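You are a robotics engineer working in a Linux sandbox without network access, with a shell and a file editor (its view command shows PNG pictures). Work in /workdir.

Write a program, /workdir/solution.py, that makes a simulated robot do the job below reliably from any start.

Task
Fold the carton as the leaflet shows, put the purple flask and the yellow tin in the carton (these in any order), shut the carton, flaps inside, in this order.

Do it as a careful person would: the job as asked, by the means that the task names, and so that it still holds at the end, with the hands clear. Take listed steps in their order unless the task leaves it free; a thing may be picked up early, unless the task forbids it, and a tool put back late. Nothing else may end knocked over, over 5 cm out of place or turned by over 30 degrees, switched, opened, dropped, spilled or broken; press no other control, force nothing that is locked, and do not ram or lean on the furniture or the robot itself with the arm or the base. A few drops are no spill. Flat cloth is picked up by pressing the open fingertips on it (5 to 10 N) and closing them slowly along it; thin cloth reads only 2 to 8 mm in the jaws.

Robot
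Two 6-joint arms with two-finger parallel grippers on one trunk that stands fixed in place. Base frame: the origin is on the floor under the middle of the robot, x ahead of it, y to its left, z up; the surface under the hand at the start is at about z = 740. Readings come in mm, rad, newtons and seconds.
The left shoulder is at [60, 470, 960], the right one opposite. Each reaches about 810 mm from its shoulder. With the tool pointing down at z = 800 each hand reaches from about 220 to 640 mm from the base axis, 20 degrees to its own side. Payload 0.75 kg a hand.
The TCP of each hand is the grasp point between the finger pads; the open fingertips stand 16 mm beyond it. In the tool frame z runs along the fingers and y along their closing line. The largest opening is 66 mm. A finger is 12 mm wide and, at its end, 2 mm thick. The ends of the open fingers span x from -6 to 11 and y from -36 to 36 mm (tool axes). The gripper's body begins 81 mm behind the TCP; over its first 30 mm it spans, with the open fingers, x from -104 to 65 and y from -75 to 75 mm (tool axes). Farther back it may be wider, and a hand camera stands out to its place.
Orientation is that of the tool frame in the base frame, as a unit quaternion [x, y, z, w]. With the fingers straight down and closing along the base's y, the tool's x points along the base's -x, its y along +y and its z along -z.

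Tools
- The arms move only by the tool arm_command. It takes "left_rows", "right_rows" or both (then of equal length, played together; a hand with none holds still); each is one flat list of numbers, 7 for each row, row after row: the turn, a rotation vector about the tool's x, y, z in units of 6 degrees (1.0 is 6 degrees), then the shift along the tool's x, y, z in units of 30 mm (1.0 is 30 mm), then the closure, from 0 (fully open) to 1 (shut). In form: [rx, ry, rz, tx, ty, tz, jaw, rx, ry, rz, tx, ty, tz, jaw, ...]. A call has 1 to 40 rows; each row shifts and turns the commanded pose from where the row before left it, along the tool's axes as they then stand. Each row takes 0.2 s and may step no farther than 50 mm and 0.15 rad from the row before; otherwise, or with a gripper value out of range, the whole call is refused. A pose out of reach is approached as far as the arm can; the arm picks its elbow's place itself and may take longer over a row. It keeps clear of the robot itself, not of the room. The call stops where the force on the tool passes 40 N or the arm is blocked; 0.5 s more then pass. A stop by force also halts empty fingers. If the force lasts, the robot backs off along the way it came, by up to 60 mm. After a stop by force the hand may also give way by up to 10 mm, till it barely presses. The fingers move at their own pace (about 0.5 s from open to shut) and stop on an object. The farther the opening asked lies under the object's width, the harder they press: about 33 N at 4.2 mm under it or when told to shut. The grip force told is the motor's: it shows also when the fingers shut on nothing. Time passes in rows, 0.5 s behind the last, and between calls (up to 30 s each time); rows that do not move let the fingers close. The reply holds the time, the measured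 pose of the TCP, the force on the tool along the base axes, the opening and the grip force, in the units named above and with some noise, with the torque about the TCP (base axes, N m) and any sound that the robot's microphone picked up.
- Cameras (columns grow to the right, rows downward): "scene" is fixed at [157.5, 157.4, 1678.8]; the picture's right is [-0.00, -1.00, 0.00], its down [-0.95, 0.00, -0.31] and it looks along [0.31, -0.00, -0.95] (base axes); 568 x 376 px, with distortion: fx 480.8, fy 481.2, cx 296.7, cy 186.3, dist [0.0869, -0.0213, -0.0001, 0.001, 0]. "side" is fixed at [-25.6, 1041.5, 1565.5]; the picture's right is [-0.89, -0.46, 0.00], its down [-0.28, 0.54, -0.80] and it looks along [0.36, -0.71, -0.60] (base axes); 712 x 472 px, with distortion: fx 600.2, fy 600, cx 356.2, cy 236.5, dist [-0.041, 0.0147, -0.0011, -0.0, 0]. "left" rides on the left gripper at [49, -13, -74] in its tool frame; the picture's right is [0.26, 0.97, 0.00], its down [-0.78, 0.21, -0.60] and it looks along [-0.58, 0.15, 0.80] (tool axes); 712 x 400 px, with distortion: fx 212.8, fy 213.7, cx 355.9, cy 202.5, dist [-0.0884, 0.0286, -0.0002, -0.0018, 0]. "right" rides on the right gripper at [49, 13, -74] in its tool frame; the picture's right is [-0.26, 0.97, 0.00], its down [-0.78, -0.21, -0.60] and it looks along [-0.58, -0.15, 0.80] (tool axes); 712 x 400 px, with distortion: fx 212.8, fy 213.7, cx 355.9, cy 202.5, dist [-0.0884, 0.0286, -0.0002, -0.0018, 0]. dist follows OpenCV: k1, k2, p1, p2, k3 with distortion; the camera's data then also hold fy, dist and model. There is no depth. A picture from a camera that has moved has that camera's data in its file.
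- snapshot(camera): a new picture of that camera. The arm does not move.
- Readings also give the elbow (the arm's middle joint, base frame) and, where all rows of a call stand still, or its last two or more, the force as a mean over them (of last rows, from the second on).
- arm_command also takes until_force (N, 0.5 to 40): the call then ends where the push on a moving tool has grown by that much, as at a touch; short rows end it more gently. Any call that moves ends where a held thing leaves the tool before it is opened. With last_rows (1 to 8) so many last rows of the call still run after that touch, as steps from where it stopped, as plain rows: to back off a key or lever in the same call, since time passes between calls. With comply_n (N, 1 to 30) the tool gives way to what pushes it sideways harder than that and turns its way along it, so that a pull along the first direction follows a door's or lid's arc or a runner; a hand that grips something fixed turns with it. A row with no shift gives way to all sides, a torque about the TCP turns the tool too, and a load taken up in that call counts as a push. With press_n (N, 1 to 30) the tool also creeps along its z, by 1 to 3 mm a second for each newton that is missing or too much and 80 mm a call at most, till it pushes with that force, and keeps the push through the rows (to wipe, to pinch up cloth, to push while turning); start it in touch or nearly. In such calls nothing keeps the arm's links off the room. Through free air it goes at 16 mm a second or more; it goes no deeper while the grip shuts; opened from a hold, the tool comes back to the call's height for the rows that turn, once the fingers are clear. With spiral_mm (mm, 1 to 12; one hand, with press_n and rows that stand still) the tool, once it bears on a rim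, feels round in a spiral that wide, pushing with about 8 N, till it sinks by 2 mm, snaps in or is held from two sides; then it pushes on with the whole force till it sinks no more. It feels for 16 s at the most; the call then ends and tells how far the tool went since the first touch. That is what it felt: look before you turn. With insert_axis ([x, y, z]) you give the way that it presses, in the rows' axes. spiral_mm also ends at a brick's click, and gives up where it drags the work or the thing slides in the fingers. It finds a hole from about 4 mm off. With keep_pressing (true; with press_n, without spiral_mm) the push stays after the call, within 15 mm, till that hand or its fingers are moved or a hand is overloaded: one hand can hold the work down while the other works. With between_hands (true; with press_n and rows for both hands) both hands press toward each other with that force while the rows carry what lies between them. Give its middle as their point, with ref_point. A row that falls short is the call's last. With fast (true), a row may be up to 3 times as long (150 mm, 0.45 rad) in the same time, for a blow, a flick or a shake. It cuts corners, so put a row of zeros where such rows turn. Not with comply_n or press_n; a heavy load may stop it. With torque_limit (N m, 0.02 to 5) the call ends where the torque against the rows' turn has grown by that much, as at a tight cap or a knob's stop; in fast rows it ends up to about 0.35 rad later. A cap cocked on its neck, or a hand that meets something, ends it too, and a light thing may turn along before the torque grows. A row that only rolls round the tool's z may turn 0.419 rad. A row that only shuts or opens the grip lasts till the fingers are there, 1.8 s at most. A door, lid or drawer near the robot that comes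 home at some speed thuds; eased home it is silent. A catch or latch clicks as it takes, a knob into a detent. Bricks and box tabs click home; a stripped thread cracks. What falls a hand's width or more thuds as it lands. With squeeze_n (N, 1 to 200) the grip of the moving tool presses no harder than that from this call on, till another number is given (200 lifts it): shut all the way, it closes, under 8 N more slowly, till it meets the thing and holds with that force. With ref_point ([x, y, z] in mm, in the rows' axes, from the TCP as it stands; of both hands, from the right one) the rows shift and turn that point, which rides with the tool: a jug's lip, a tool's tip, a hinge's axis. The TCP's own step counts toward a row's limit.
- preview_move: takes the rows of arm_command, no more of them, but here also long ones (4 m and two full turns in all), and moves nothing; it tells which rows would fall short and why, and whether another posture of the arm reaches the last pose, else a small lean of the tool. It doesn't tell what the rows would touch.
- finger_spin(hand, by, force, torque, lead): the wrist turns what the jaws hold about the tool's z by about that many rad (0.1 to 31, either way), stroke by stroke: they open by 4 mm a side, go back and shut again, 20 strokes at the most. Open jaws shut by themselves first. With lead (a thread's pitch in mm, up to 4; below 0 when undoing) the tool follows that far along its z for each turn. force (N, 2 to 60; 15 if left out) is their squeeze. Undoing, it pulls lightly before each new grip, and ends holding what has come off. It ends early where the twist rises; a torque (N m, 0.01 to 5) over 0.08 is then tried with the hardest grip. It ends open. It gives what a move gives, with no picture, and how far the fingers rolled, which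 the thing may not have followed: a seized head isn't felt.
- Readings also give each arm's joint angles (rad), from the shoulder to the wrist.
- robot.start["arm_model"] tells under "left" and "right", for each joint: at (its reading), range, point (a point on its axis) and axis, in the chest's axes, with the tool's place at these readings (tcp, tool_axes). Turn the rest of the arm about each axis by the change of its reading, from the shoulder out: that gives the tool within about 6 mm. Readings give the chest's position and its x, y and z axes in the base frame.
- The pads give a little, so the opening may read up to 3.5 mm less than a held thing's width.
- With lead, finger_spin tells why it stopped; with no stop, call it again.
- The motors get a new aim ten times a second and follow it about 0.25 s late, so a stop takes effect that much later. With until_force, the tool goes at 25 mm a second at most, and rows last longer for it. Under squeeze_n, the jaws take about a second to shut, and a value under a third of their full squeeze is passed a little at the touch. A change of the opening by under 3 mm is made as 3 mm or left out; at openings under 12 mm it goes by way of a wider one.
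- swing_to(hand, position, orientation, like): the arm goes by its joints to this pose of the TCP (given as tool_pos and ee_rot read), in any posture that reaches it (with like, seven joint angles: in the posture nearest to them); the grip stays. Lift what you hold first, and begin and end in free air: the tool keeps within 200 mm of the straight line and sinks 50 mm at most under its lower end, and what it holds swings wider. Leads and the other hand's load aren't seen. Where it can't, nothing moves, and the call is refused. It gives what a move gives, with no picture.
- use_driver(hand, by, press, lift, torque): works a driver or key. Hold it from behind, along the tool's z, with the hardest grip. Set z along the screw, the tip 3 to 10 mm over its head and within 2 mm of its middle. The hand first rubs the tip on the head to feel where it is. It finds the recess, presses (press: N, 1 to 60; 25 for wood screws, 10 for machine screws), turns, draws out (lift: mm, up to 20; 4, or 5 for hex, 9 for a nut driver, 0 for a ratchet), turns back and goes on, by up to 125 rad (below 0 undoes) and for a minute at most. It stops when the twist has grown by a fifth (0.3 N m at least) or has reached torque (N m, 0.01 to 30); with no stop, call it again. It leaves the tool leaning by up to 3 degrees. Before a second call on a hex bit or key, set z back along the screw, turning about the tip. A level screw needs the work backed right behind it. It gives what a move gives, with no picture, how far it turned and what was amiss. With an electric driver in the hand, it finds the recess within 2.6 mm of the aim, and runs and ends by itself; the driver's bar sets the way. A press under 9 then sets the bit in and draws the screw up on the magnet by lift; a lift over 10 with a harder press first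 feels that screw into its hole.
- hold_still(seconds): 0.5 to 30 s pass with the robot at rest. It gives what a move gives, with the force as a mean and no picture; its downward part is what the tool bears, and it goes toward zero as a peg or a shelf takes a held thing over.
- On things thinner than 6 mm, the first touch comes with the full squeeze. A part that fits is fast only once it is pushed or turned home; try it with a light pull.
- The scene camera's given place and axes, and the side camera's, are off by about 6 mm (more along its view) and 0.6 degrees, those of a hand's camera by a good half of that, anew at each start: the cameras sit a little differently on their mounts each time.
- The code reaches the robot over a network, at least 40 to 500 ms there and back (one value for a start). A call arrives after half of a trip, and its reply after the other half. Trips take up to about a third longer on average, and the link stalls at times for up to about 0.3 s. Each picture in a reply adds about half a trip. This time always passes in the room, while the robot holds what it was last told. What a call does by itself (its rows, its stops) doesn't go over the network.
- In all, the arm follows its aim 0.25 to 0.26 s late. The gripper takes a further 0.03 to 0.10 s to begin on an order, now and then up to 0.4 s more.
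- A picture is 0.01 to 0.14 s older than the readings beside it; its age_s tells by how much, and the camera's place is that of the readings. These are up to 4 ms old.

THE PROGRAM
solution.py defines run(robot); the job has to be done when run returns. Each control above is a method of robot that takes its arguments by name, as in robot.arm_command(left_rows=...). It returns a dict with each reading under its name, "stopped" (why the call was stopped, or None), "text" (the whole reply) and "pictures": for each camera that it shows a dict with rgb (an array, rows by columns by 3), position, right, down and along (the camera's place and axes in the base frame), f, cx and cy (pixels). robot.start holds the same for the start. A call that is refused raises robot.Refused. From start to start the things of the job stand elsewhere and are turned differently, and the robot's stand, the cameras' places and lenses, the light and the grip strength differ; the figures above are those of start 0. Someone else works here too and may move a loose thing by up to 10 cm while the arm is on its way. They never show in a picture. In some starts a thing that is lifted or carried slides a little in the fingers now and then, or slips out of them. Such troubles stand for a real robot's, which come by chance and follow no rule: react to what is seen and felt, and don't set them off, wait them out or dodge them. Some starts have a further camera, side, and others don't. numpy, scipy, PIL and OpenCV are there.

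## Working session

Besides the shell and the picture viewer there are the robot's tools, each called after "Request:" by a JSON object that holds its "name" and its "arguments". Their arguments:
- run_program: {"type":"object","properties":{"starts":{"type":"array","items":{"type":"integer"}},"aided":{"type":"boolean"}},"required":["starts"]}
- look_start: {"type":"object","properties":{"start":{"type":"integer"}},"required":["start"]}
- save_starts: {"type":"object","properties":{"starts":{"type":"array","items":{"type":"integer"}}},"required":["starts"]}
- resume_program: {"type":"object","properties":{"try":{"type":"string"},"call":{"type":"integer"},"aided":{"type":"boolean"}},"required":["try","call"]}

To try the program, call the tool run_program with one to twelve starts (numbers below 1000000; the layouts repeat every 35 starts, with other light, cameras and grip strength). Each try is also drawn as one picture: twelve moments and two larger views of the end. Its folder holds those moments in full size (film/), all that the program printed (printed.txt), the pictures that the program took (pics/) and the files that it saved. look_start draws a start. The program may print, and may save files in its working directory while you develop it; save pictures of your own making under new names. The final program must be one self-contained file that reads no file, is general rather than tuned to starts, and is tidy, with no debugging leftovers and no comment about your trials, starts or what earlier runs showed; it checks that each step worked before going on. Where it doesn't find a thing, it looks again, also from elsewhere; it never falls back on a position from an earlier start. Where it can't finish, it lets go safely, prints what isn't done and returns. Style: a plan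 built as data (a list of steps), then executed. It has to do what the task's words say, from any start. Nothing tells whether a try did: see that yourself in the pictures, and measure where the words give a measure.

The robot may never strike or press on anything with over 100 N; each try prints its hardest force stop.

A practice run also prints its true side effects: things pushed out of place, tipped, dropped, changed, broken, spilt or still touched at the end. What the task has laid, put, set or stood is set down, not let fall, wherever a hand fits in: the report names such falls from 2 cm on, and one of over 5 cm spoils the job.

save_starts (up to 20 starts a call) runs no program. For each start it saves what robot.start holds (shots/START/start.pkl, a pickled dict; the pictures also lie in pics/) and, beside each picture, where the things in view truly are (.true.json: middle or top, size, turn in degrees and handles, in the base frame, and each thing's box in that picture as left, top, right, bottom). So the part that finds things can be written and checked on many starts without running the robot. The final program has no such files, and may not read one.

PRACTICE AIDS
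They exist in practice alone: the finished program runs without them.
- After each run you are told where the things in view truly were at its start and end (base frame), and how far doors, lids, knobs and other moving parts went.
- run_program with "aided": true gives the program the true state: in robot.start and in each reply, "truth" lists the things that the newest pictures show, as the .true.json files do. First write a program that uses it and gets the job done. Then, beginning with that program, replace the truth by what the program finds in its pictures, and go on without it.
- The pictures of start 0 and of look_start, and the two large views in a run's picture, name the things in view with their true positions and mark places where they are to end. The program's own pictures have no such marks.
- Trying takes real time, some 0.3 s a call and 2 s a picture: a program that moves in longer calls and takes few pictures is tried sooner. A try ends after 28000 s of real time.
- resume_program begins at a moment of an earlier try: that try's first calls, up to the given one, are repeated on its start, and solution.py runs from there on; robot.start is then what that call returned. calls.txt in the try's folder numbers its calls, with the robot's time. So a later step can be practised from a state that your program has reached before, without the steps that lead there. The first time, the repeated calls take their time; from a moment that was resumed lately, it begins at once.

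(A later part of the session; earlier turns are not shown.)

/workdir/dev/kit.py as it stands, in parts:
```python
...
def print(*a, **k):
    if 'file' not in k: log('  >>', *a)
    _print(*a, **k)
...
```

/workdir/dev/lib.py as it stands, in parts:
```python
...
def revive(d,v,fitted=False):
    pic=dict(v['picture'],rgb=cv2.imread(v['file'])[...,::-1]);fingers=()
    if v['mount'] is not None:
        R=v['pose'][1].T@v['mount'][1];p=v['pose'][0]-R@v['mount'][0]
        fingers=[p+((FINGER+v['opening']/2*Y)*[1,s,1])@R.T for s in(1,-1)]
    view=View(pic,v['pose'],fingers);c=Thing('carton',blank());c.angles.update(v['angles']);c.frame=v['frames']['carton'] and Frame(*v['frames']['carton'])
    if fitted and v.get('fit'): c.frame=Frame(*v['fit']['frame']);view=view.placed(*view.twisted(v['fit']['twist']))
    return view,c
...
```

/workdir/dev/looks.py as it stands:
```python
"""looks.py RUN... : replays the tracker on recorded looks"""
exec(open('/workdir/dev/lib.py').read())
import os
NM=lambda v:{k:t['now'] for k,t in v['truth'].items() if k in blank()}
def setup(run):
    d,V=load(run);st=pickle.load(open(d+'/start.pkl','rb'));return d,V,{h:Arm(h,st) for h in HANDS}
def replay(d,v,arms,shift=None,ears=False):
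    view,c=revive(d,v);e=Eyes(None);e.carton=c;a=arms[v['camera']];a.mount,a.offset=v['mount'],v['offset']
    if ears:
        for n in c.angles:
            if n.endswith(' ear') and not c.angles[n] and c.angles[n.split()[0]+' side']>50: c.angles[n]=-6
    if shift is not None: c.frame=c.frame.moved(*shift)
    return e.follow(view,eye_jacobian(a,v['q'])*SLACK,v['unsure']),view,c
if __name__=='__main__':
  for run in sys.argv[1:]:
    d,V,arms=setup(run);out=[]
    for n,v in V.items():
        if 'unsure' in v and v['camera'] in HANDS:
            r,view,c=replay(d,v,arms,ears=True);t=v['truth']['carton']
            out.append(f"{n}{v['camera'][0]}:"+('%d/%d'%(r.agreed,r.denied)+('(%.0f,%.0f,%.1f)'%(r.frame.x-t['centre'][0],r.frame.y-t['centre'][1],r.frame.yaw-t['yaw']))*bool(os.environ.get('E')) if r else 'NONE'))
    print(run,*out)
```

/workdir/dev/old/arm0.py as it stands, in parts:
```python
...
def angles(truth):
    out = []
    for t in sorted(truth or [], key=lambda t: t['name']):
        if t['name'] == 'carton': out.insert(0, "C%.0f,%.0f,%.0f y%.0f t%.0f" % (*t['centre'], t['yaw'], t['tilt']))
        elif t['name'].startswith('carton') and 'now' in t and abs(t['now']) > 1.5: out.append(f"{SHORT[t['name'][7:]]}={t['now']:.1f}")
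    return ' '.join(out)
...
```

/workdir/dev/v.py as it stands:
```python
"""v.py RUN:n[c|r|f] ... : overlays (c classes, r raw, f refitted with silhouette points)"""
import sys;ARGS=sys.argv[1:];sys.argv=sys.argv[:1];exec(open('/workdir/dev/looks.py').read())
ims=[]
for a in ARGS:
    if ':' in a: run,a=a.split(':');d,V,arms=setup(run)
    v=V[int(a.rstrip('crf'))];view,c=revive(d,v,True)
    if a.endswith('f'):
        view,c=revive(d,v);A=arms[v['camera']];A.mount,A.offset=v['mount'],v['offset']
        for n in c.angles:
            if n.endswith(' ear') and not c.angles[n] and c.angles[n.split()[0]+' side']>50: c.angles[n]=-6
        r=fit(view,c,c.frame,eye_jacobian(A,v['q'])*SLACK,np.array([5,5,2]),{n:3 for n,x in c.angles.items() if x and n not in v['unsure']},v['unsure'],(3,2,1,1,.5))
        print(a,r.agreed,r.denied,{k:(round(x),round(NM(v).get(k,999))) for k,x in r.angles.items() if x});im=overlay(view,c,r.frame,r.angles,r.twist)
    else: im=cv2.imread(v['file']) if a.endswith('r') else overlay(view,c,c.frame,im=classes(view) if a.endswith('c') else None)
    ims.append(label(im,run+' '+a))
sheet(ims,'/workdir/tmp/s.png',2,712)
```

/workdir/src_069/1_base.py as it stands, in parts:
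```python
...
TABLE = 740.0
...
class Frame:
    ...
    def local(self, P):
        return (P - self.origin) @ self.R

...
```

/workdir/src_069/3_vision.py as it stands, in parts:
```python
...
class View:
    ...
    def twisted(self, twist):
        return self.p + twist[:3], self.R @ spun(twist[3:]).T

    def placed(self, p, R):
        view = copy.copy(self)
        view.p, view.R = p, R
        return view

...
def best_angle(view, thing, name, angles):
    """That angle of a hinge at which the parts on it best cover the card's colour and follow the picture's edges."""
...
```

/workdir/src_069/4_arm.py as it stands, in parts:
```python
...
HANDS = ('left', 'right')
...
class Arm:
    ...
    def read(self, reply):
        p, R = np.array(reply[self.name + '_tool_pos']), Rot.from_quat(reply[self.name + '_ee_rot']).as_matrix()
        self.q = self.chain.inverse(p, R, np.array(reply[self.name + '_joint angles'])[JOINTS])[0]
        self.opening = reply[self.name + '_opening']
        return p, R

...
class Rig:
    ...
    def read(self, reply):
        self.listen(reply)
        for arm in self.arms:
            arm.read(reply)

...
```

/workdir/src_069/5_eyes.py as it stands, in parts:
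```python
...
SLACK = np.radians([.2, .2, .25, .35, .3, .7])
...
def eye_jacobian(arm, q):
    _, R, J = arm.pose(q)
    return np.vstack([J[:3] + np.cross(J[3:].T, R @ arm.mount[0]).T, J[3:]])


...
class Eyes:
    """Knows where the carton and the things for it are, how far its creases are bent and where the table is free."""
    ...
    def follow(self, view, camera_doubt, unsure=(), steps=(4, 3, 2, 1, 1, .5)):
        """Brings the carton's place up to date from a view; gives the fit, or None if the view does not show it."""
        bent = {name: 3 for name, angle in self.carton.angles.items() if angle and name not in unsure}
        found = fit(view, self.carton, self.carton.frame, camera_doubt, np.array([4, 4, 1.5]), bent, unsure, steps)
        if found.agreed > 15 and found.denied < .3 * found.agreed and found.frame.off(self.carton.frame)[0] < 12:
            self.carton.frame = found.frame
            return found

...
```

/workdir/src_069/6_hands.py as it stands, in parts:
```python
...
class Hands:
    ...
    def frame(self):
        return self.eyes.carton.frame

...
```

```bash
cd /workdir; awk '/STEP 15/,0' runs/069_start14/log.txt | grep -v "e(" | cut -c1-150; awk '/STEP 10/,/STEP 12/' runs/069_start2/log.txt | grep -B3 ">>" | cut -c1-150;  awk '/STEP 14/,/STEP 15/' runs/069_start11/log.txt | cut -c1-150; awk '/STEP 3/,/STEP 4/' runs/069_start14/log.txt | cut -c1-170; awk '/STEP 19/,/STEP 20/' runs/069_start8/log.txt | cut -c1-170
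```

```text
241 775s STEP 15 fold the lid's wings
243 781s   look right (356.8 -18.2 -0.3) err(-3.2 -4.2 -0.3) 89/0 tw(-0.2 -0.4 -0.9)
245 789s   look left (356.8 -16.9 -0.1) err(-2.2 -1.9 -0.1) 83/0 tw(-0.8 0.6 -2.2)
253 807s   look left (355.9 -16.5 1.3) err(-3.1 -1.5 -0.7) 83/0 tw(-0.8 0.6 -2.0)
255 820s   held fwing=172
258 829s   look left (356.9 -16.4 2.1) err(-6.1 -2.4 -1.9) 59/0 tw(-0.2 -0.5 0.2)
267 848s   look left (357.5 -16.6 2.2) err(-5.5 -2.6 -1.8) 56/0 tw(0.1 -0.4 0.3)
276 867s   look left (357.9 -16.4 2.3) err(-5.1 -2.4 -1.7) 55/0 tw(0.1 -0.4 0.3)
285 886s   look left (358.3 -16.6 2.3) err(-4.7 -2.6 -1.7) 56/0 tw(0.2 -0.3 0.2)
285 886s   >> Trouble with "fold the lid's wings": the edge of the near wing does not come up
291 901s   look scene (360.3 -17.6 3.2) err(-1.7 -3.6 -0.8) 544/1 tw(0.0 0.0 0.0)
291 901s   spot scene carton (360.3 -17.6 3.2) err(-1.7 -3.6 -0.8)
293 905s   look left (361.0 -19.3 3.0) err(-1.0 -5.3 -1.0) 84/0 tw(0.4 -0.5 1.2)
293 905s   measure far wing 100.5 true 100
293 905s   measure near wing 39.0 true 1
295 913s   look right (361.0 -19.3 3.0) err(-1.0 -5.3 -1.0) None
295 913s   >> Trouble with "fold the lid's wings": the right camera does not show the carton
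300 922s   look scene (360.2 -17.6 3.2) err(-1.8 -3.6 -0.8) 531/1 tw(0.0 0.0 0.0)
300 922s   spot scene carton (360.2 -17.6 3.2) err(-1.8 -3.6 -0.8)
302 925s   look left (360.9 -19.4 3.1) err(-1.1 -5.4 -0.9) 86/0 tw(0.4 -0.5 1.3)
302 925s   measure far wing 100.5 true 100
302 925s   measure near wing 39.0 true 1
304 934s   look right (360.9 -19.4 3.1) err(-1.1 -5.4 -0.9) None
306 943s   look left (358.2 -18.6 3.0) err(-2.8 -1.6 -1.0) 46/4 tw(0.5 0.1 -0.3)
308 956s   held 
312 975s   look left (359.2 -21.7 2.9) err(-1.8 -4.7 -1.1) 84/0 tw(0.4 -0.3 1.3)
312 975s   measure far wing 100.5 true 100
312 975s   measure near wing 40.5 true 1
312 975s   >> Trouble with "fold the lid's wings": the near wing rests at 40 degrees
317 982s   look scene (358.9 -20.7 3.2) err(-2.1 -3.7 -0.8) 517/1 tw(0.0 0.0 0.0)
317 982s   spot scene carton (358.9 -20.7 3.2) err(-2.1 -3.7 -0.8)
319 986s   look left (359.1 -21.6 3.1) err(-1.9 -4.6 -0.9) 84/0 tw(0.3 -0.4 0.8)
319 986s   measure far wing 100.5 true 100
319 986s   measure near wing 43.5 true 1
321 994s   look right (359.1 -21.6 3.1) err(-1.9 -4.6 -0.9) None
323 1003s   look left (356.3 -19.8 2.8) err(-3.7 -2.8 -0.2) 44/4 tw(0.5 0.1 -0.5)
325 1016s   held carton=359,-18,742,4,0
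329 1036s   look left (357.6 -22.0 2.8) err(-2.4 -4.0 -0.2) 85/0 tw(0.3 -0.4 1.1)
329 1036s   measure far wing 100.5 true 100
329 1036s   measure near wing 42.0 true 1
329 1036s   >> Trouble with "fold the lid's wings": the near wing rests at 42 degrees
329 1036s   >> FAILED 15 fold the lid's wings
331 1039s   >> END carton=360,-18,742,3,0 pflask=557,236,753,168,0 ytin=585,15,753,10,0 fbear=89 fwing=100 nbear=88 fside=88 nside=88 front=89 ffear=9
157 546s   look right (362.5 -33.9 -0.2) err(1.5 -3.9 -0.2) 70/0 tw(-0.5 -0.3 -0.6)
158 553s   l(-2 -78 53) e(-2 -0 3) F(1 -0 -0) o29.5/30 r(-1 -165 39) e(-1 1 -1) F(-1 -2 4) o0.0/0   
159 553s   look left (362.5 -33.9 -0.2) err(1.5 -3.9 -0.2) None
159 553s   >> Trouble with "bend the inner wall": the left camera does not show the carton
--
177 622s STEP 11 raise the front wall and roll it over the ears
178 628s   l(0 39 53) e(0 -1 3) F(0 -0 -1) o18.4/18   
179 628s   look left (363.9 -31.7 0.3) err(2.9 -3.7 0.3) None
179 628s   >> Trouble with "raise the front wall and roll it over the ears": the left camera does not show the carton
214 656s STEP 14 slide the carton to where its lid is in reach
215 661s   l(0 200 50) e(0 -0 0) F(-0 -0 0) o12.1/12   
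216 661s   look left (304.7 -73.7 1.1) err(7.7 -1.7 1.1) None
216 661s   >> Trouble with "slide the carton to where its lid is in reach": the left camera does not show the carton
219 665s   l(0 199 51) e(0 0 0) F(1 -1 -2) o23.1/22   
221 670s   look scene (304.5 -73.8 1.0) err(7.5 -1.8 1.0) 468/3 tw(0.0 0.0 0.0)
221 670s   spot scene carton (304.5 -73.8 1.0) err(7.5 -1.8 1.0)
222 675s   l(-0 200 50) e(-0 -0 -0) F(-1 1 2) o12.3/12   
223 675s   look left (304.5 -73.8 1.0) err(7.5 -1.8 1.0) None
223 675s   >> Trouble with "slide the carton to where its lid is in reach": the left camera does not show the carton
226 679s   l(0 200 50) e(0 0 0) F(-0 -1 -0) o22.2/22   
228 684s   look scene (304.4 -73.7 0.9) err(7.4 -1.7 0.9) 463/3 tw(0.0 0.0 0.0)
228 684s   spot scene carton (304.4 -73.7 0.9) err(7.4 -1.7 0.9)
229 689s   l(-0 199 50) e(-0 -1 -0) F(-0 2 2) o12.1/12   
230 689s   look left (304.8 -71.4 1.3) err(7.8 0.6 1.3) 30/4 tw(-0.5 0.1 -0.5)
231 696s   l(1 201 2) e(1 1 -1) F(-3 3 -6) o12.1/12 r(0 21 51) e(0 1 1) F(1 1 -2) o12.1/12   
232 696s   look right (301.7 -70.6 0.8) err(4.7 1.4 0.8) 40/0 tw(0.7 -0.2 0.2)
234 711s    carton=356,-28,742,0,0 
235 711s   look scene (359.8 -28.6 0.5) err(3.8 -0.6 0.5) 542/0 tw(0.0 0.0 0.0)
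235 711s   spot scene carton (359.8 -28.6 0.5) err(3.8 -0.6 0.5)
235 711s STEP 15 fold the lid's wings
52 97s STEP 3 slide the blank to where its far side is in reach
53 105s   l(54 199 50) e(-1 -1 0) F(0 1 2) o12.0/12   
54 105s   look left (372.6 115.0 23.0) err(0.6 -3.0 -1.0) 71/1 tw(-0.2 0.3 -0.5)
55 112s   l(55 200 3) e(-0 -0 0) F(-0 1 -8) o11.8/12 r(-8 -134 51) e(-0 1 1) F(-2 -2 2) o12.0/12   
56 112s   look right (372.5 115.5 23.2) err(0.5 -1.5 -0.8) 128/0 tw(-0.1 -0.3 -0.5)
58 129s    carton=345,111,742,11,0 
59 129s   look scene (344.8 108.0 10.7) err(-0.2 -3.0 -0.3) 272/0 tw(0.0 0.0 0.0)
59 129s   spot scene carton (344.8 108.0 10.7) err(-0.2 -3.0 -0.3)
60 135s   l(51 199 49) e(-0 -1 -1) F(-1 2 4) o12.0/12   
61 135s   look left (345.8 108.2 10.5) err(0.8 -2.8 -0.5) 80/0 tw(-0.2 0.3 -0.6)
62 143s   l(52 199 3) e(1 -1 -0) F(-3 4 -5) o12.0/12 r(18 -134 50) e(-1 1 0) F(-1 -2 1) o11.8/12   
63 143s   look right (346.2 108.9 10.4) err(0.2 -2.1 -0.6) 132/0 tw(-0.3 -0.2 -0.6)
65 158s    carton=335,106,742,8,0 
66 158s   look scene (334.5 103.0 7.1) err(-0.5 -3.0 -0.9) 272/0 tw(0.0 0.0 0.0)
66 158s   spot scene carton (334.5 103.0 7.1) err(-0.5 -3.0 -0.9)
67 164s   l(50 199 49) e(-0 -1 -1) F(-1 3 5) o11.8/12   
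68 164s   look left (335.2 103.2 6.8) err(0.2 -2.8 -1.2) 77/0 tw(-0.3 0.3 -0.8)
69 171s   l(50 200 3) e(-1 -0 -0) F(-2 2 -7) o11.8/12 r(27 -134 50) e(-3 1 0) F(1 -0 -0) o11.8/12   
70 171s   look right (335.4 104.0 6.9) err(0.4 -2.0 -1.1) 88/0 tw(-0.2 -0.2 -0.6)
72 186s    carton=327,103,742,6,0 
73 186s   look scene (326.9 100.3 5.1) err(-0.1 -2.7 -0.9) 245/0 tw(0.0 0.0 0.0)
73 186s   spot scene carton (326.9 100.3 5.1) err(-0.1 -2.7 -0.9)
74 192s   l(51 199 51) e(1 -1 1) F(-1 2 1) o11.5/12   
75 192s   look left (327.7 101.1 4.7) err(0.7 -1.9 -1.3) 66/0 tw(-0.1 0.4 -0.8)
76 199s   l(51 200 3) e(0 -0 0) F(-2 2 -7) o11.5/12 r(33 -135 52) e(-3 0 2) F(1 -0 -0) o11.5/12   
77 199s   look right (328.1 101.7 4.9) err(0.1 -1.3 -1.1) 121/0 tw(-0.2 -0.2 -0.4)
79 214s    carton=320,100,742,4,0 
80 214s   look scene (319.3 97.6 3.1) err(-0.7 -2.4 -0.9) 221/0 tw(0.0 0.0 0.0)
80 214s   spot scene carton (319.3 97.6 3.1) err(-0.7 -2.4 -0.9)
80 214s   >> Trouble with "slide the blank to where its far side is in reach": the carton does not slide to its place
84 217s   look scene (319.3 97.6 3.1) err(-0.7 -2.4 -0.9) 220/0 tw(0.0 0.0 0.0)
84 217s   spot scene carton (319.3 97.6 3.1) err(-0.7 -2.4 -0.9)
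85 223s   l(51 200 49) e(-0 0 -1) F(0 -0 1) o11.8/12   
86 223s   look left (319.8 98.4 2.8) err(-0.2 -1.6 -1.2) 69/0 tw(-0.4 0.4 -0.9)
87 230s   l(50 201 3) e(-0 1 -0) F(0 -1 -11) o11.8/12 r(42 -134 50) e(-0 1 -0) F(-0 -0 0) o12.5/12   
88 230s   look right (320.1 98.8 2.9) err(0.1 -1.2 -1.1) 91/0 tw(-0.2 -0.2 -0.6)
90 244s    carton=316,97,742,2,0 
91 244s   look scene (315.0 93.9 1.6) err(-1.0 -3.1 -0.4) 215/0 tw(0.0 0.0 0.0)
91 244s   spot scene carton (315.0 93.9 1.6) err(-1.0 -3.1 -0.4)
91 244s STEP 4 fold up the far side
304 1050s STEP 19 put the purple flask in the carton
305 1050s   look scene (366.6 -22.7 2.1) err(2.6 -4.7 0.1) 516/1 tw(0.0 0.0 0.0)
305 1050s   spot scene carton (366.6 -22.7 2.1) err(2.6 -4.7 0.1)
305 1050s   spot scene purple flask (604.0 196.0 146.0) err(5.0 -4.4 -4.0)
306 1055s   r(0 0 137) e(0 0 2) F(-2 -2 1) o65.8/66   
307 1055s   look right (367.9 -19.9 2.2) err(3.9 -1.9 0.2) 142/0 tw(-0.0 -0.1 1.0)
308 1064s   l(220 190 82) e(2 -1 1) F(0 -0 -2) o65.8/66   
309 1064s   spot left purple flask (601.5 198.0 146.0) err(2.5 -2.4 -4.0)
310 1069s   l(243 210 14) e(1 1 1) F(-2 0 1) o44.1/0  pflask=587,186,753,135,1 
312 1080s   l(30 -0 17) e(-0 -0 2) F(1 -1 -3) o43.8/0  pflask=392,2,756,10,1 
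314 1091s   r(0 1 136) e(0 1 1) F(-1 -2 1) o65.8/66  ytin=320,5,756,98,0 
315 1091s   look right (367.8 -19.2 2.1) err(3.8 -1.2 0.1) 131/1 tw(0.2 0.1 1.3)
315 1091s   spot right purple flask (397.8 -8.7 7.1) err(4.7 2.1 -2.9)
315 1091s   >> Trouble with "put the purple flask in the carton": the purple flask does not lie on the floor of the carton
318 1095s   r(1 1 137) e(0 -0 1) F(0 1 -1) o65.8/66   
320 1099s   look scene (365.8 -23.1 2.0) err(1.8 -5.1 0.0) 522/1 tw(0.0 0.0 0.0)
320 1099s   spot scene carton (365.8 -23.1 2.0) err(1.8 -5.1 0.0)
321 1099s   look scene (365.8 -23.1 2.0) err(1.8 -5.1 0.0) 521/1 tw(0.0 0.0 0.0)
321 1099s   spot scene carton (365.8 -23.1 2.0) err(1.8 -5.1 0.0)
321 1099s   spot scene purple flask (398.5 -14.0 13.0) err(5.4 -3.2 3.0)
322 1105s   r(0 1 138) e(0 1 3) F(0 0 -2) o65.8/66   
323 1105s   look right (367.0 -20.6 2.2) err(3.0 -2.6 0.2) 134/1 tw(0.0 -0.2 1.0)
325 1117s   r(39 -7 88) e(-1 0 1) F(1 0 -0) o65.8/66   
326 1117s   spot right purple flask (394.5 -7.5 11.0) err(1.4 3.3 1.0)
327 1122s   r(28 14 14) e(0 2 1) F(-2 -3 2) o44.1/0  pflask=391,-2,756,22,1 
328 1128s   r(27 -1 15) e(-3 -1 -1) F(1 0 -1) o44.1/0  carton=374,-20,741,6,0 pflask=392,-17,756,-11,2 ytin=328,1,756,102,0 
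330 1139s   r(2 -4 132) e(2 -4 -3) F(-3 -3 6) o66.1/66  pflask=393,-17,756,-11,0 
331 1139s   look right (374.7 -20.7 4.9) err(0.7 -0.7 -1.1) 148/1 tw(-1.9 0.6 0.7)
331 1139s   spot right purple flask (391.2 -28.2 -14.1) err(0.5 0.6 -3.1)
332 1144s STEP 20 shut the carton, flaps inside
```

```bash
cd /workdir; python3 dev/v.py 069_start14:293 293c 069_start2:159 159c 179 179c 069_start11:216 216c
```

```text
(no output)
```

View /workdir/tmp/s.png

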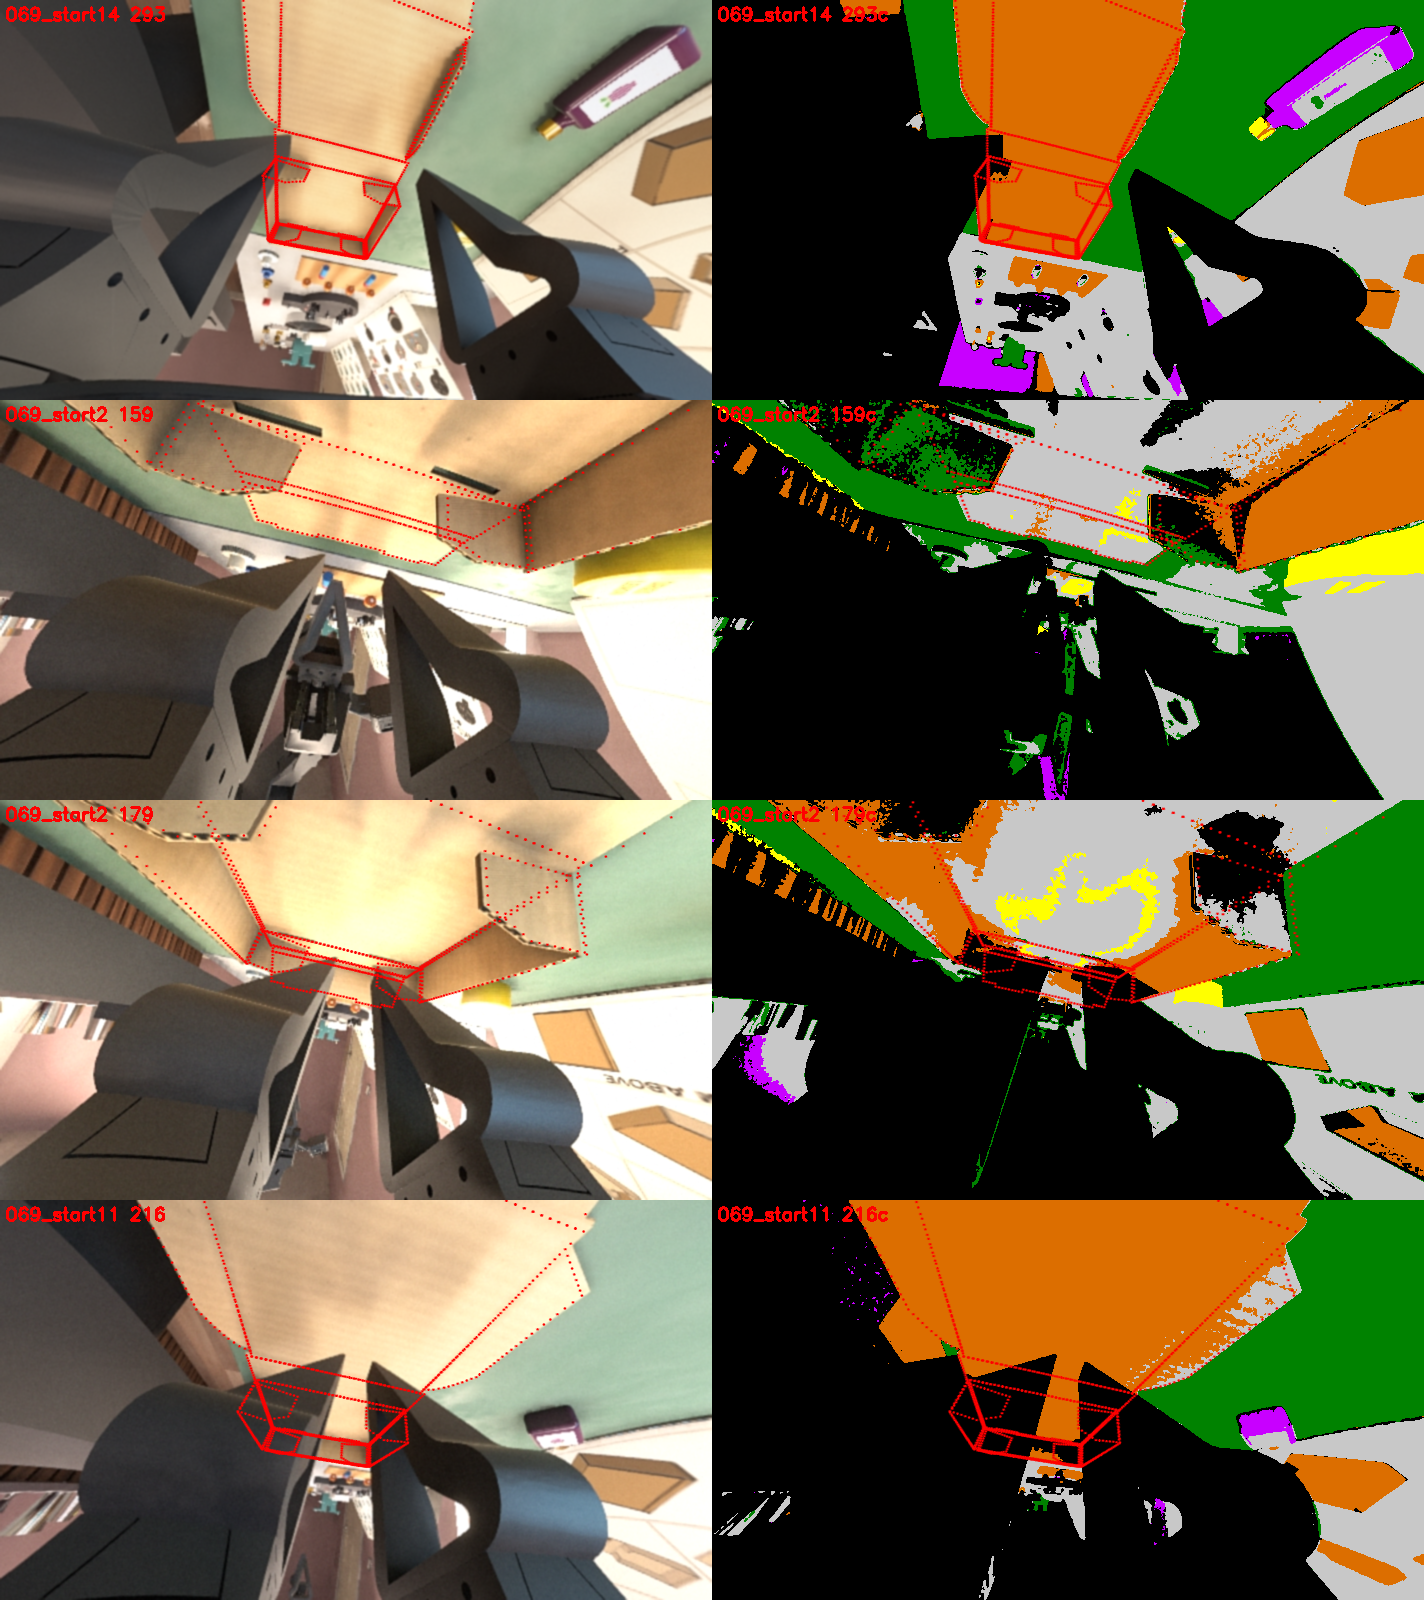

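```bash
cd /workdir; cat dev/lib.py; cat > dev/edgelook.py <<'EOF'
import sys;ARGS=sys.argv[1:];sys.argv=sys.argv[:1];exec(open('/workdir/dev/looks.py').read())
for run in ARGS:
    d,V,arms=setup(run);out=[]
    for n,v in V.items():
        if 'unsure' in v and v['camera'] in HANDS and v['step'] in (4,6,10,15,16) and v['opening']>60 and v['pose'][0][2]<TABLE+125:
            view,c=revive(d,v);P=c.frame.local(v['pose'][0])
            name={4:'far side',6:'near side',10:'top',16:'flap'}.get(v['step']) or ('far wing' if P[0]>0 else 'near wing')
            a=arms[v['camera']];a.mount,a.offset=v['mount'],v['offset'];e=Eyes(None);e.carton=c
            r=e.follow(view,eye_jacobian(a,v['q'])*SLACK,())
            if r: view=view.placed(*view.twisted(r.twist))
            out.append(f"{name[0]}{name.split()[-1][0]}{n}:{best_angle(view,c,name,np.arange(0,100,1.5)):.0f}/{NM(v)[name]:.0f}")
    print(run,*out,flush=True)
EOF
python3 dev/edgelook.py 069_start{14,1,2,6,7,13,11}
```

```text
import sys,pickle,glob,json,time
for f in sorted(glob.glob('/workdir/src/[1-9]_*.py')): exec(compile(open(f).read(),f,'exec'))
sys.path.insert(0,'/workdir/dev')
from sheet import sheet
np.set_printoptions(suppress=True,precision=2,linewidth=200)
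def shot(st):
    d=pickle.load(open(f'/workdir/shots/{st}/start.pkl','rb'));T={}
    for f in glob.glob(f'/workdir/shots/{st}/pics/*.true.json'):
        t=json.load(open(f)); t=t if isinstance(t,list) else t['things']
        for x in t: T[x['name']]=x
    return d,T
def tf(t): return Frame(*t['centre'][:2],t['yaw'])
def overlay(view,thing,frame,angles=None,twist=None,im=None,col=(0,0,255)):
    if im is None: im=np.clip(view.rgb[...,::-1],0,255).astype(np.uint8).copy()
    for u in view.project(frame(thing.shape(angles)[1]),twist):
        if abs(u).max()<2000: cv2.circle(im,tuple(np.round(u*8).astype(int).tolist()),5,col,-1,cv2.LINE_AA,3)
    return im
def classes(v):
    im=np.zeros((*v.size,3),np.uint8)
    for m,c in((v.pale,(200,200,200)),(v.table,(0,130,0)),(v.card,(0,110,220)),(v.yellow,(0,255,255)),(v.purple,(255,0,200))): im[m]=c
    return im
def load(run):
    d=glob.glob(f'/workdir/runs/{run}*')[0] if isinstance(run,str) else glob.glob(f'/workdir/runs/{run:03d}_*')[0]
    V=pickle.load(open(d+'/views.pkl','rb'));fs=sorted(glob.glob(d+'/pics/*.png'),key=lambda f:int(f.split('/')[-1].split('_')[0]))[-len(V):]
    for v,f in zip(V,fs): v['file']=f;assert v['camera'] in f.split('/')[-1],(v['n'],f)
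    return d,{v['n']:v for v in V}
def revive(d,v,fitted=False):
    pic=dict(v['picture'],rgb=cv2.imread(v['file'])[...,::-1]);fingers=()
    if v['mount'] is not None:
        R=v['pose'][1].T@v['mount'][1];p=v['pose'][0]-R@v['mount'][0]
        fingers=[p+((FINGER+v['opening']/2*Y)*[1,s,1])@R.T for s in(1,-1)]
    view=View(pic,v['pose'],fingers);c=Thing('carton',blank());c.angles.update(v['angles']);c.frame=v['frames']['carton'] and Frame(*v['frames']['carton'])
    if fitted and v.get('fit'): c.frame=Frame(*v['fit']['frame']);view=view.placed(*view.twisted(v['fit']['twist']))
    return view,c
def label(im,t): cv2.putText(im,t,(5,20),0,.6,(0,0,255),2);return im
069_start14 fs93:0/0 fs95:0/0 fs103:0/11 ns119:3/0 ns121:0/0 ns130:4/11 tt182:0/-0 tt191:9/12 fw245:4/0 fw253:9/11 nw267:3/1 nw276:3/1 nw285:4/1 nw306:0/1 nw323:0/1
069_start1 fs93:0/0 fs95:0/0 fs103:0/11 ns119:3/0 ns121:0/0 ns130:4/11 tt182:0/-0 tt191:9/12 fw245:4/0 fw253:9/11 nw267:3/1 nw276:3/1 nw285:4/1 nw306:0/1 nw323:0/1
069_start2 fs72:2/0 fs74:0/0 fs82:0/12 ns98:3/0 ns100:0/0 ns110:3/12 tt149:2/-0 tt157:9/12 tt168:8/12 fw219:0/0 fw227:4/4 fw235:8/14 nw240:3/0 nw249:2/1 nw257:3/3 nw266:20/15 ff277:2/0 ff286:9/13
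069_start6 fs74:0/0 fs76:0/0 fs85:0/12 ns101:2/0 ns103:0/0 ns113:3/12 tt159:0/-0 tt168:9/12 fw223:6/0 fw231:0/10 fw238:12/17 nw243:3/0 nw252:4/1 nw262:3/1 nw271:4/1 nw283:6/1 nw292:6/1 nw301:6/1 nw310:6/1 nw322:8/1 nw331:16/12 ff342:2/0 ff350:8/12
069_start7 fs75:0/0 fs77:0/0 fs85:0/4 fs93:0/13 ns109:2/0 ns111:0/0 ns120:6/12 tt162:0/-0 tt171:3/9 tt180:14/18 fw219:8/0 fw227:6/0 fw235:8/0 fw243:8/0 fw255:9/0 fw263:9/4 fw272:12/13 nw277:6/0 nw286:6/1 nw295:6/0 nw304:6/0 nw317:9/0 nw325:9/1 nw334:9/1 nw342:9/0 nw355:8/0
069_start13 fs74:0/0 fs76:0/0 fs84:0/6 fs93:0/15 ns109:2/0 tt159:2/-0 fw214:6/0 fw222:6/0 fw230:6/0 fw238:6/0 fw250:8/0 fw258:6/1 fw266:4/0 fw274:6/1 fw286:4/1 fw294:6/1 fw303:0/13 nw308:4/0
069_start11 fs69:0/0 fs71:0/0 fs79:0/11 ns95:2/0 ns97:0/0 ns105:3/11 tt150:0/-0 tt162:0/-0 tt170:8/10 fw239:0/0 fw247:0/11 nw252:4/0 nw261:2/0 nw270:18/11 ff281:2/0 ff290:9/12
```

```bash
cd /workdir; sed -i "s|d=glob.glob(f'/workdir/runs/{run}\*')\[0\] if|d=sorted(glob.glob(f'/workdir/runs/{run}*'))[0] if|" dev/lib.py; for s in 1 2 5 6 7 8 9 10 11 12 13 14; do echo -n "$s: "; awk '/STEP/{on=($0~/slide/); if(on) printf " | %s", last} /spot scene carton/{if(on) printf " > %s %s %s", $6,$7,$8} /look|spot/{for(i=1;i<=NF;i++) if($i~/^\(/ && $0!~/tin|flask/){last=$i" "$(i+1)" "$(i+2);break}}' runs/069_start$s/log.txt | sed -E 's/\.[0-9]//g'; echo; done
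```

```text
1:  | (317 8 -32) > (327 43 -9) > (317 47 -3) > (313 47 -2) | (311 47 -0) > (366 46 -0) | (363 44 -0) > (301 25 -0) | (298 31 0) > (358 -18 -0)
2:  | (273 -12 -5) > (299 -37 -1) | (299 -36 -1) > (364 -36 -0) | (361 -32 -0) | (359 -30 0)
5:  | (322 -7 -12) > (313 -44 -2) | (310 -44 -2) > (370 -46 0) | (366 -43 0) > (302 -19 -0) | (301 9 -0) > (359 -18 -0)
6:  | (320 -50 -14) > (318 -50 -4) > (313 -50 -2) | (311 -50 -3) > (368 -51 -0) | (364 -46 -0) > (299 -11 -1) | (301 -8 -0) > (354 -19 -2)
7:  | (347 -0 17) > (323 -43 4) > (315 -49 1) | (310 -50 0) > (367 -54 0) | (362 -48 0) | (362 -42 1)
8:  | (408 108 20) > (351 105 6) > (341 99 3) > (338 97 1) | (334 97 2) > (390 54 0) | (387 52 0) > (339 28 0) > (327 25 0) | (329 26 0) > (363 -17 0)
9:  | (442 51 -3) > (342 61 -2) | (337 61 -0) > (386 53 0) | (383 52 0) > (338 5 -0) | (336 8 -0) > (361 -19 -0)
10:  | (371 122 -10) > (322 122 -4) > (313 123 -1) | (309 123 -0) > (366 77 -0) | (364 72 -0) > (295 49 -1) > (283 48 -0) | (281 53 -0) > (356 -18 -0)
11:  | (335 -156 28) > (320 -160 4) > (314 -162 2) | (311 -159 1) > (367 -88 1) | (366 -81 1) > (303 -78 -0) | (304 -73 1) > (304 -73 1) > (304 -73 0) > (359 -28 0)
12:  | (347 -22 12) > (311 39 1) | (306 39 2) > (367 38 0) | (363 39 0) > (299 26 -0) | (297 29 -0) > (358 -20 0)
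13:  | (301 -45 6) > (306 -46 1) | (302 -46 0) > (366 -49 0) | (362 -42 0) | (358 -36 -0)
14:  | (372 114 23) > (344 108 10) > (334 103 7) > (326 100 5) > (319 97 3) > (319 97 3) > (315 93 1) | (310 94 3) > (365 77 0) | (360 74 0) > (292 49 -1) > (282 47 -0) | (284 51 0) > (358 -17 -0)
```

```bash
cd /workdir; cat > dev/tucklook.py <<'EOF'
import sys;ARGS=sys.argv[1:];sys.argv=sys.argv[:1];exec(open('/workdir/dev/looks.py').read())
for run in ARGS:
    d,V,arms=setup(run);out=[]
    for n,v in V.items():
        if v['step']==20 and v.get('unsure') in (('back',),('lid',)):
            view,c=revive(d,v,True);T=NM(v)
            names=['flap'] if v['unsure']==('back',) else ['lid','far wing','near wing','flap']
            for name in names:
                c.angles[name]=best_angle(view,c,name,np.arange(0,136,1.5))
                out.append(f"{n} {name}:{c.angles[name]:.0f}/{T[name]:.0f}")
    print(run,*out,flush=True)
EOF
python3 dev/tucklook.py 069_start{1,2,5,6,8,9,10,11,12}; python3 dev/v.py 069_start12:302 302r 069_start9:315 315r
```

```text
069_start1 397 flap:63/48 406 lid:90/93 406 far wing:66/101 406 near wing:64/97 406 flap:96/86
069_start2 339 flap:64/44 348 lid:90/93 348 far wing:66/101 348 near wing:63/98 348 flap:93/86
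069_start5 321 flap:72/50 333 lid:92/93 333 far wing:63/100 333 near wing:64/97 333 flap:96/86
069_start6 403 flap:81/44 412 lid:88/93 412 far wing:68/100 412 near wing:68/98 412 flap:93/86
069_start8 343 flap:86/44 352 lid:92/93 352 far wing:62/101 352 near wing:66/98 352 flap:96/86
069_start9 315 flap:70/48 324 lid:92/93 324 far wing:63/100 324 near wing:63/95 324 flap:96/86
069_start10 359 flap:82/43 371 lid:90/93 371 far wing:60/100 371 near wing:69/93 371 flap:96/86
069_start11 343 flap:92/50 352 lid:88/93 352 far wing:68/100 352 near wing:68/95 352 flap:94/86
069_start12 302 flap:117/11 311 lid:2/52 311 far wing:98/101 311 near wing:0/95 311 flap:75/-28 318 lid:0/51 318 far wing:135/101 318 near wing:0/95 318 flap:42/-28 330 flap:130/-28 339 lid:10/55 339 far wing:106/101 339 near wing:0/94 339 flap:64/-34 346 lid:0/55 346 far wing:0/101 346 near wing:0/94 346 flap:72/-34 358 flap:111/-42 367 lid:0/56 367 far wing:0/101 367 near wing:135/92 367 flap:74/-42 374 lid:0/56 374 far wing:132/101 374 near wing:0/92 374 flap:54/-42
```

View /workdir/tmp/s.png

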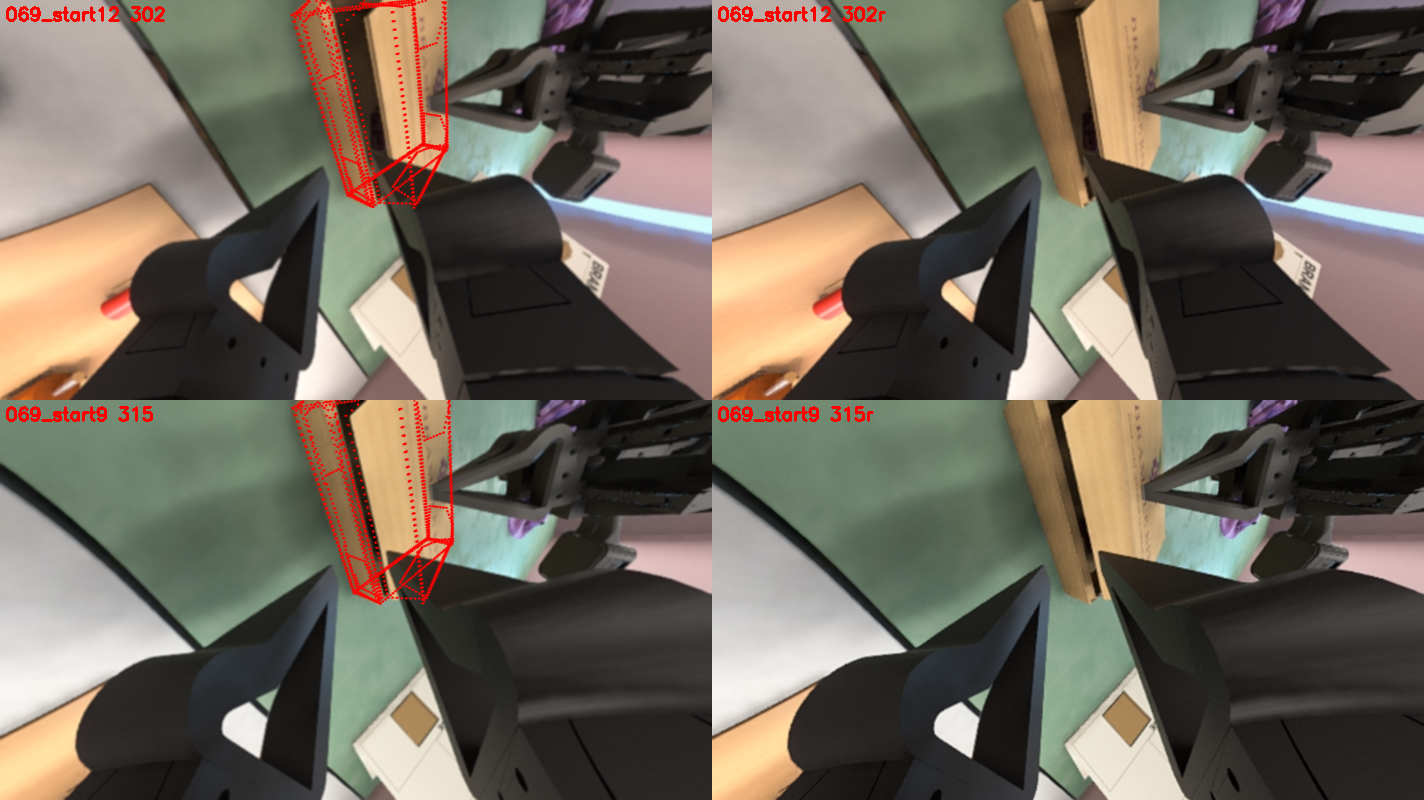

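```bash
cd /workdir; sed -i "s/np.arange(0,136,1.5))/np.arange(0,(56 if len(names)==1 else 136),1.5))/" dev/tucklook.py; python3 dev/tucklook.py 069_start{1,2,5,6,8,9,10,11,12} | cut -c1-40; ls runs | grep -E "^06[0-8]" | tr '\n' ' '
```

```text
069_start1 397 flap:50/48 406 lid:90/93 
069_start2 339 flap:54/44 348 lid:90/93 
069_start5 321 flap:46/50 333 lid:92/93 
069_start6 403 flap:56/44 412 lid:88/93 
069_start8 343 flap:32/44 352 lid:92/93 
069_start9 315 flap:48/48 324 lid:92/93 
069_start10 359 flap:44/43 371 lid:90/93
069_start11 343 flap:27/50 352 lid:88/93
069_start12 302 flap:4/11 311 lid:2/52 3
060_start5 061_start5 062_start5 063_start5 064_start5 065_start5 066_start9 067_start9 068_start9 
```

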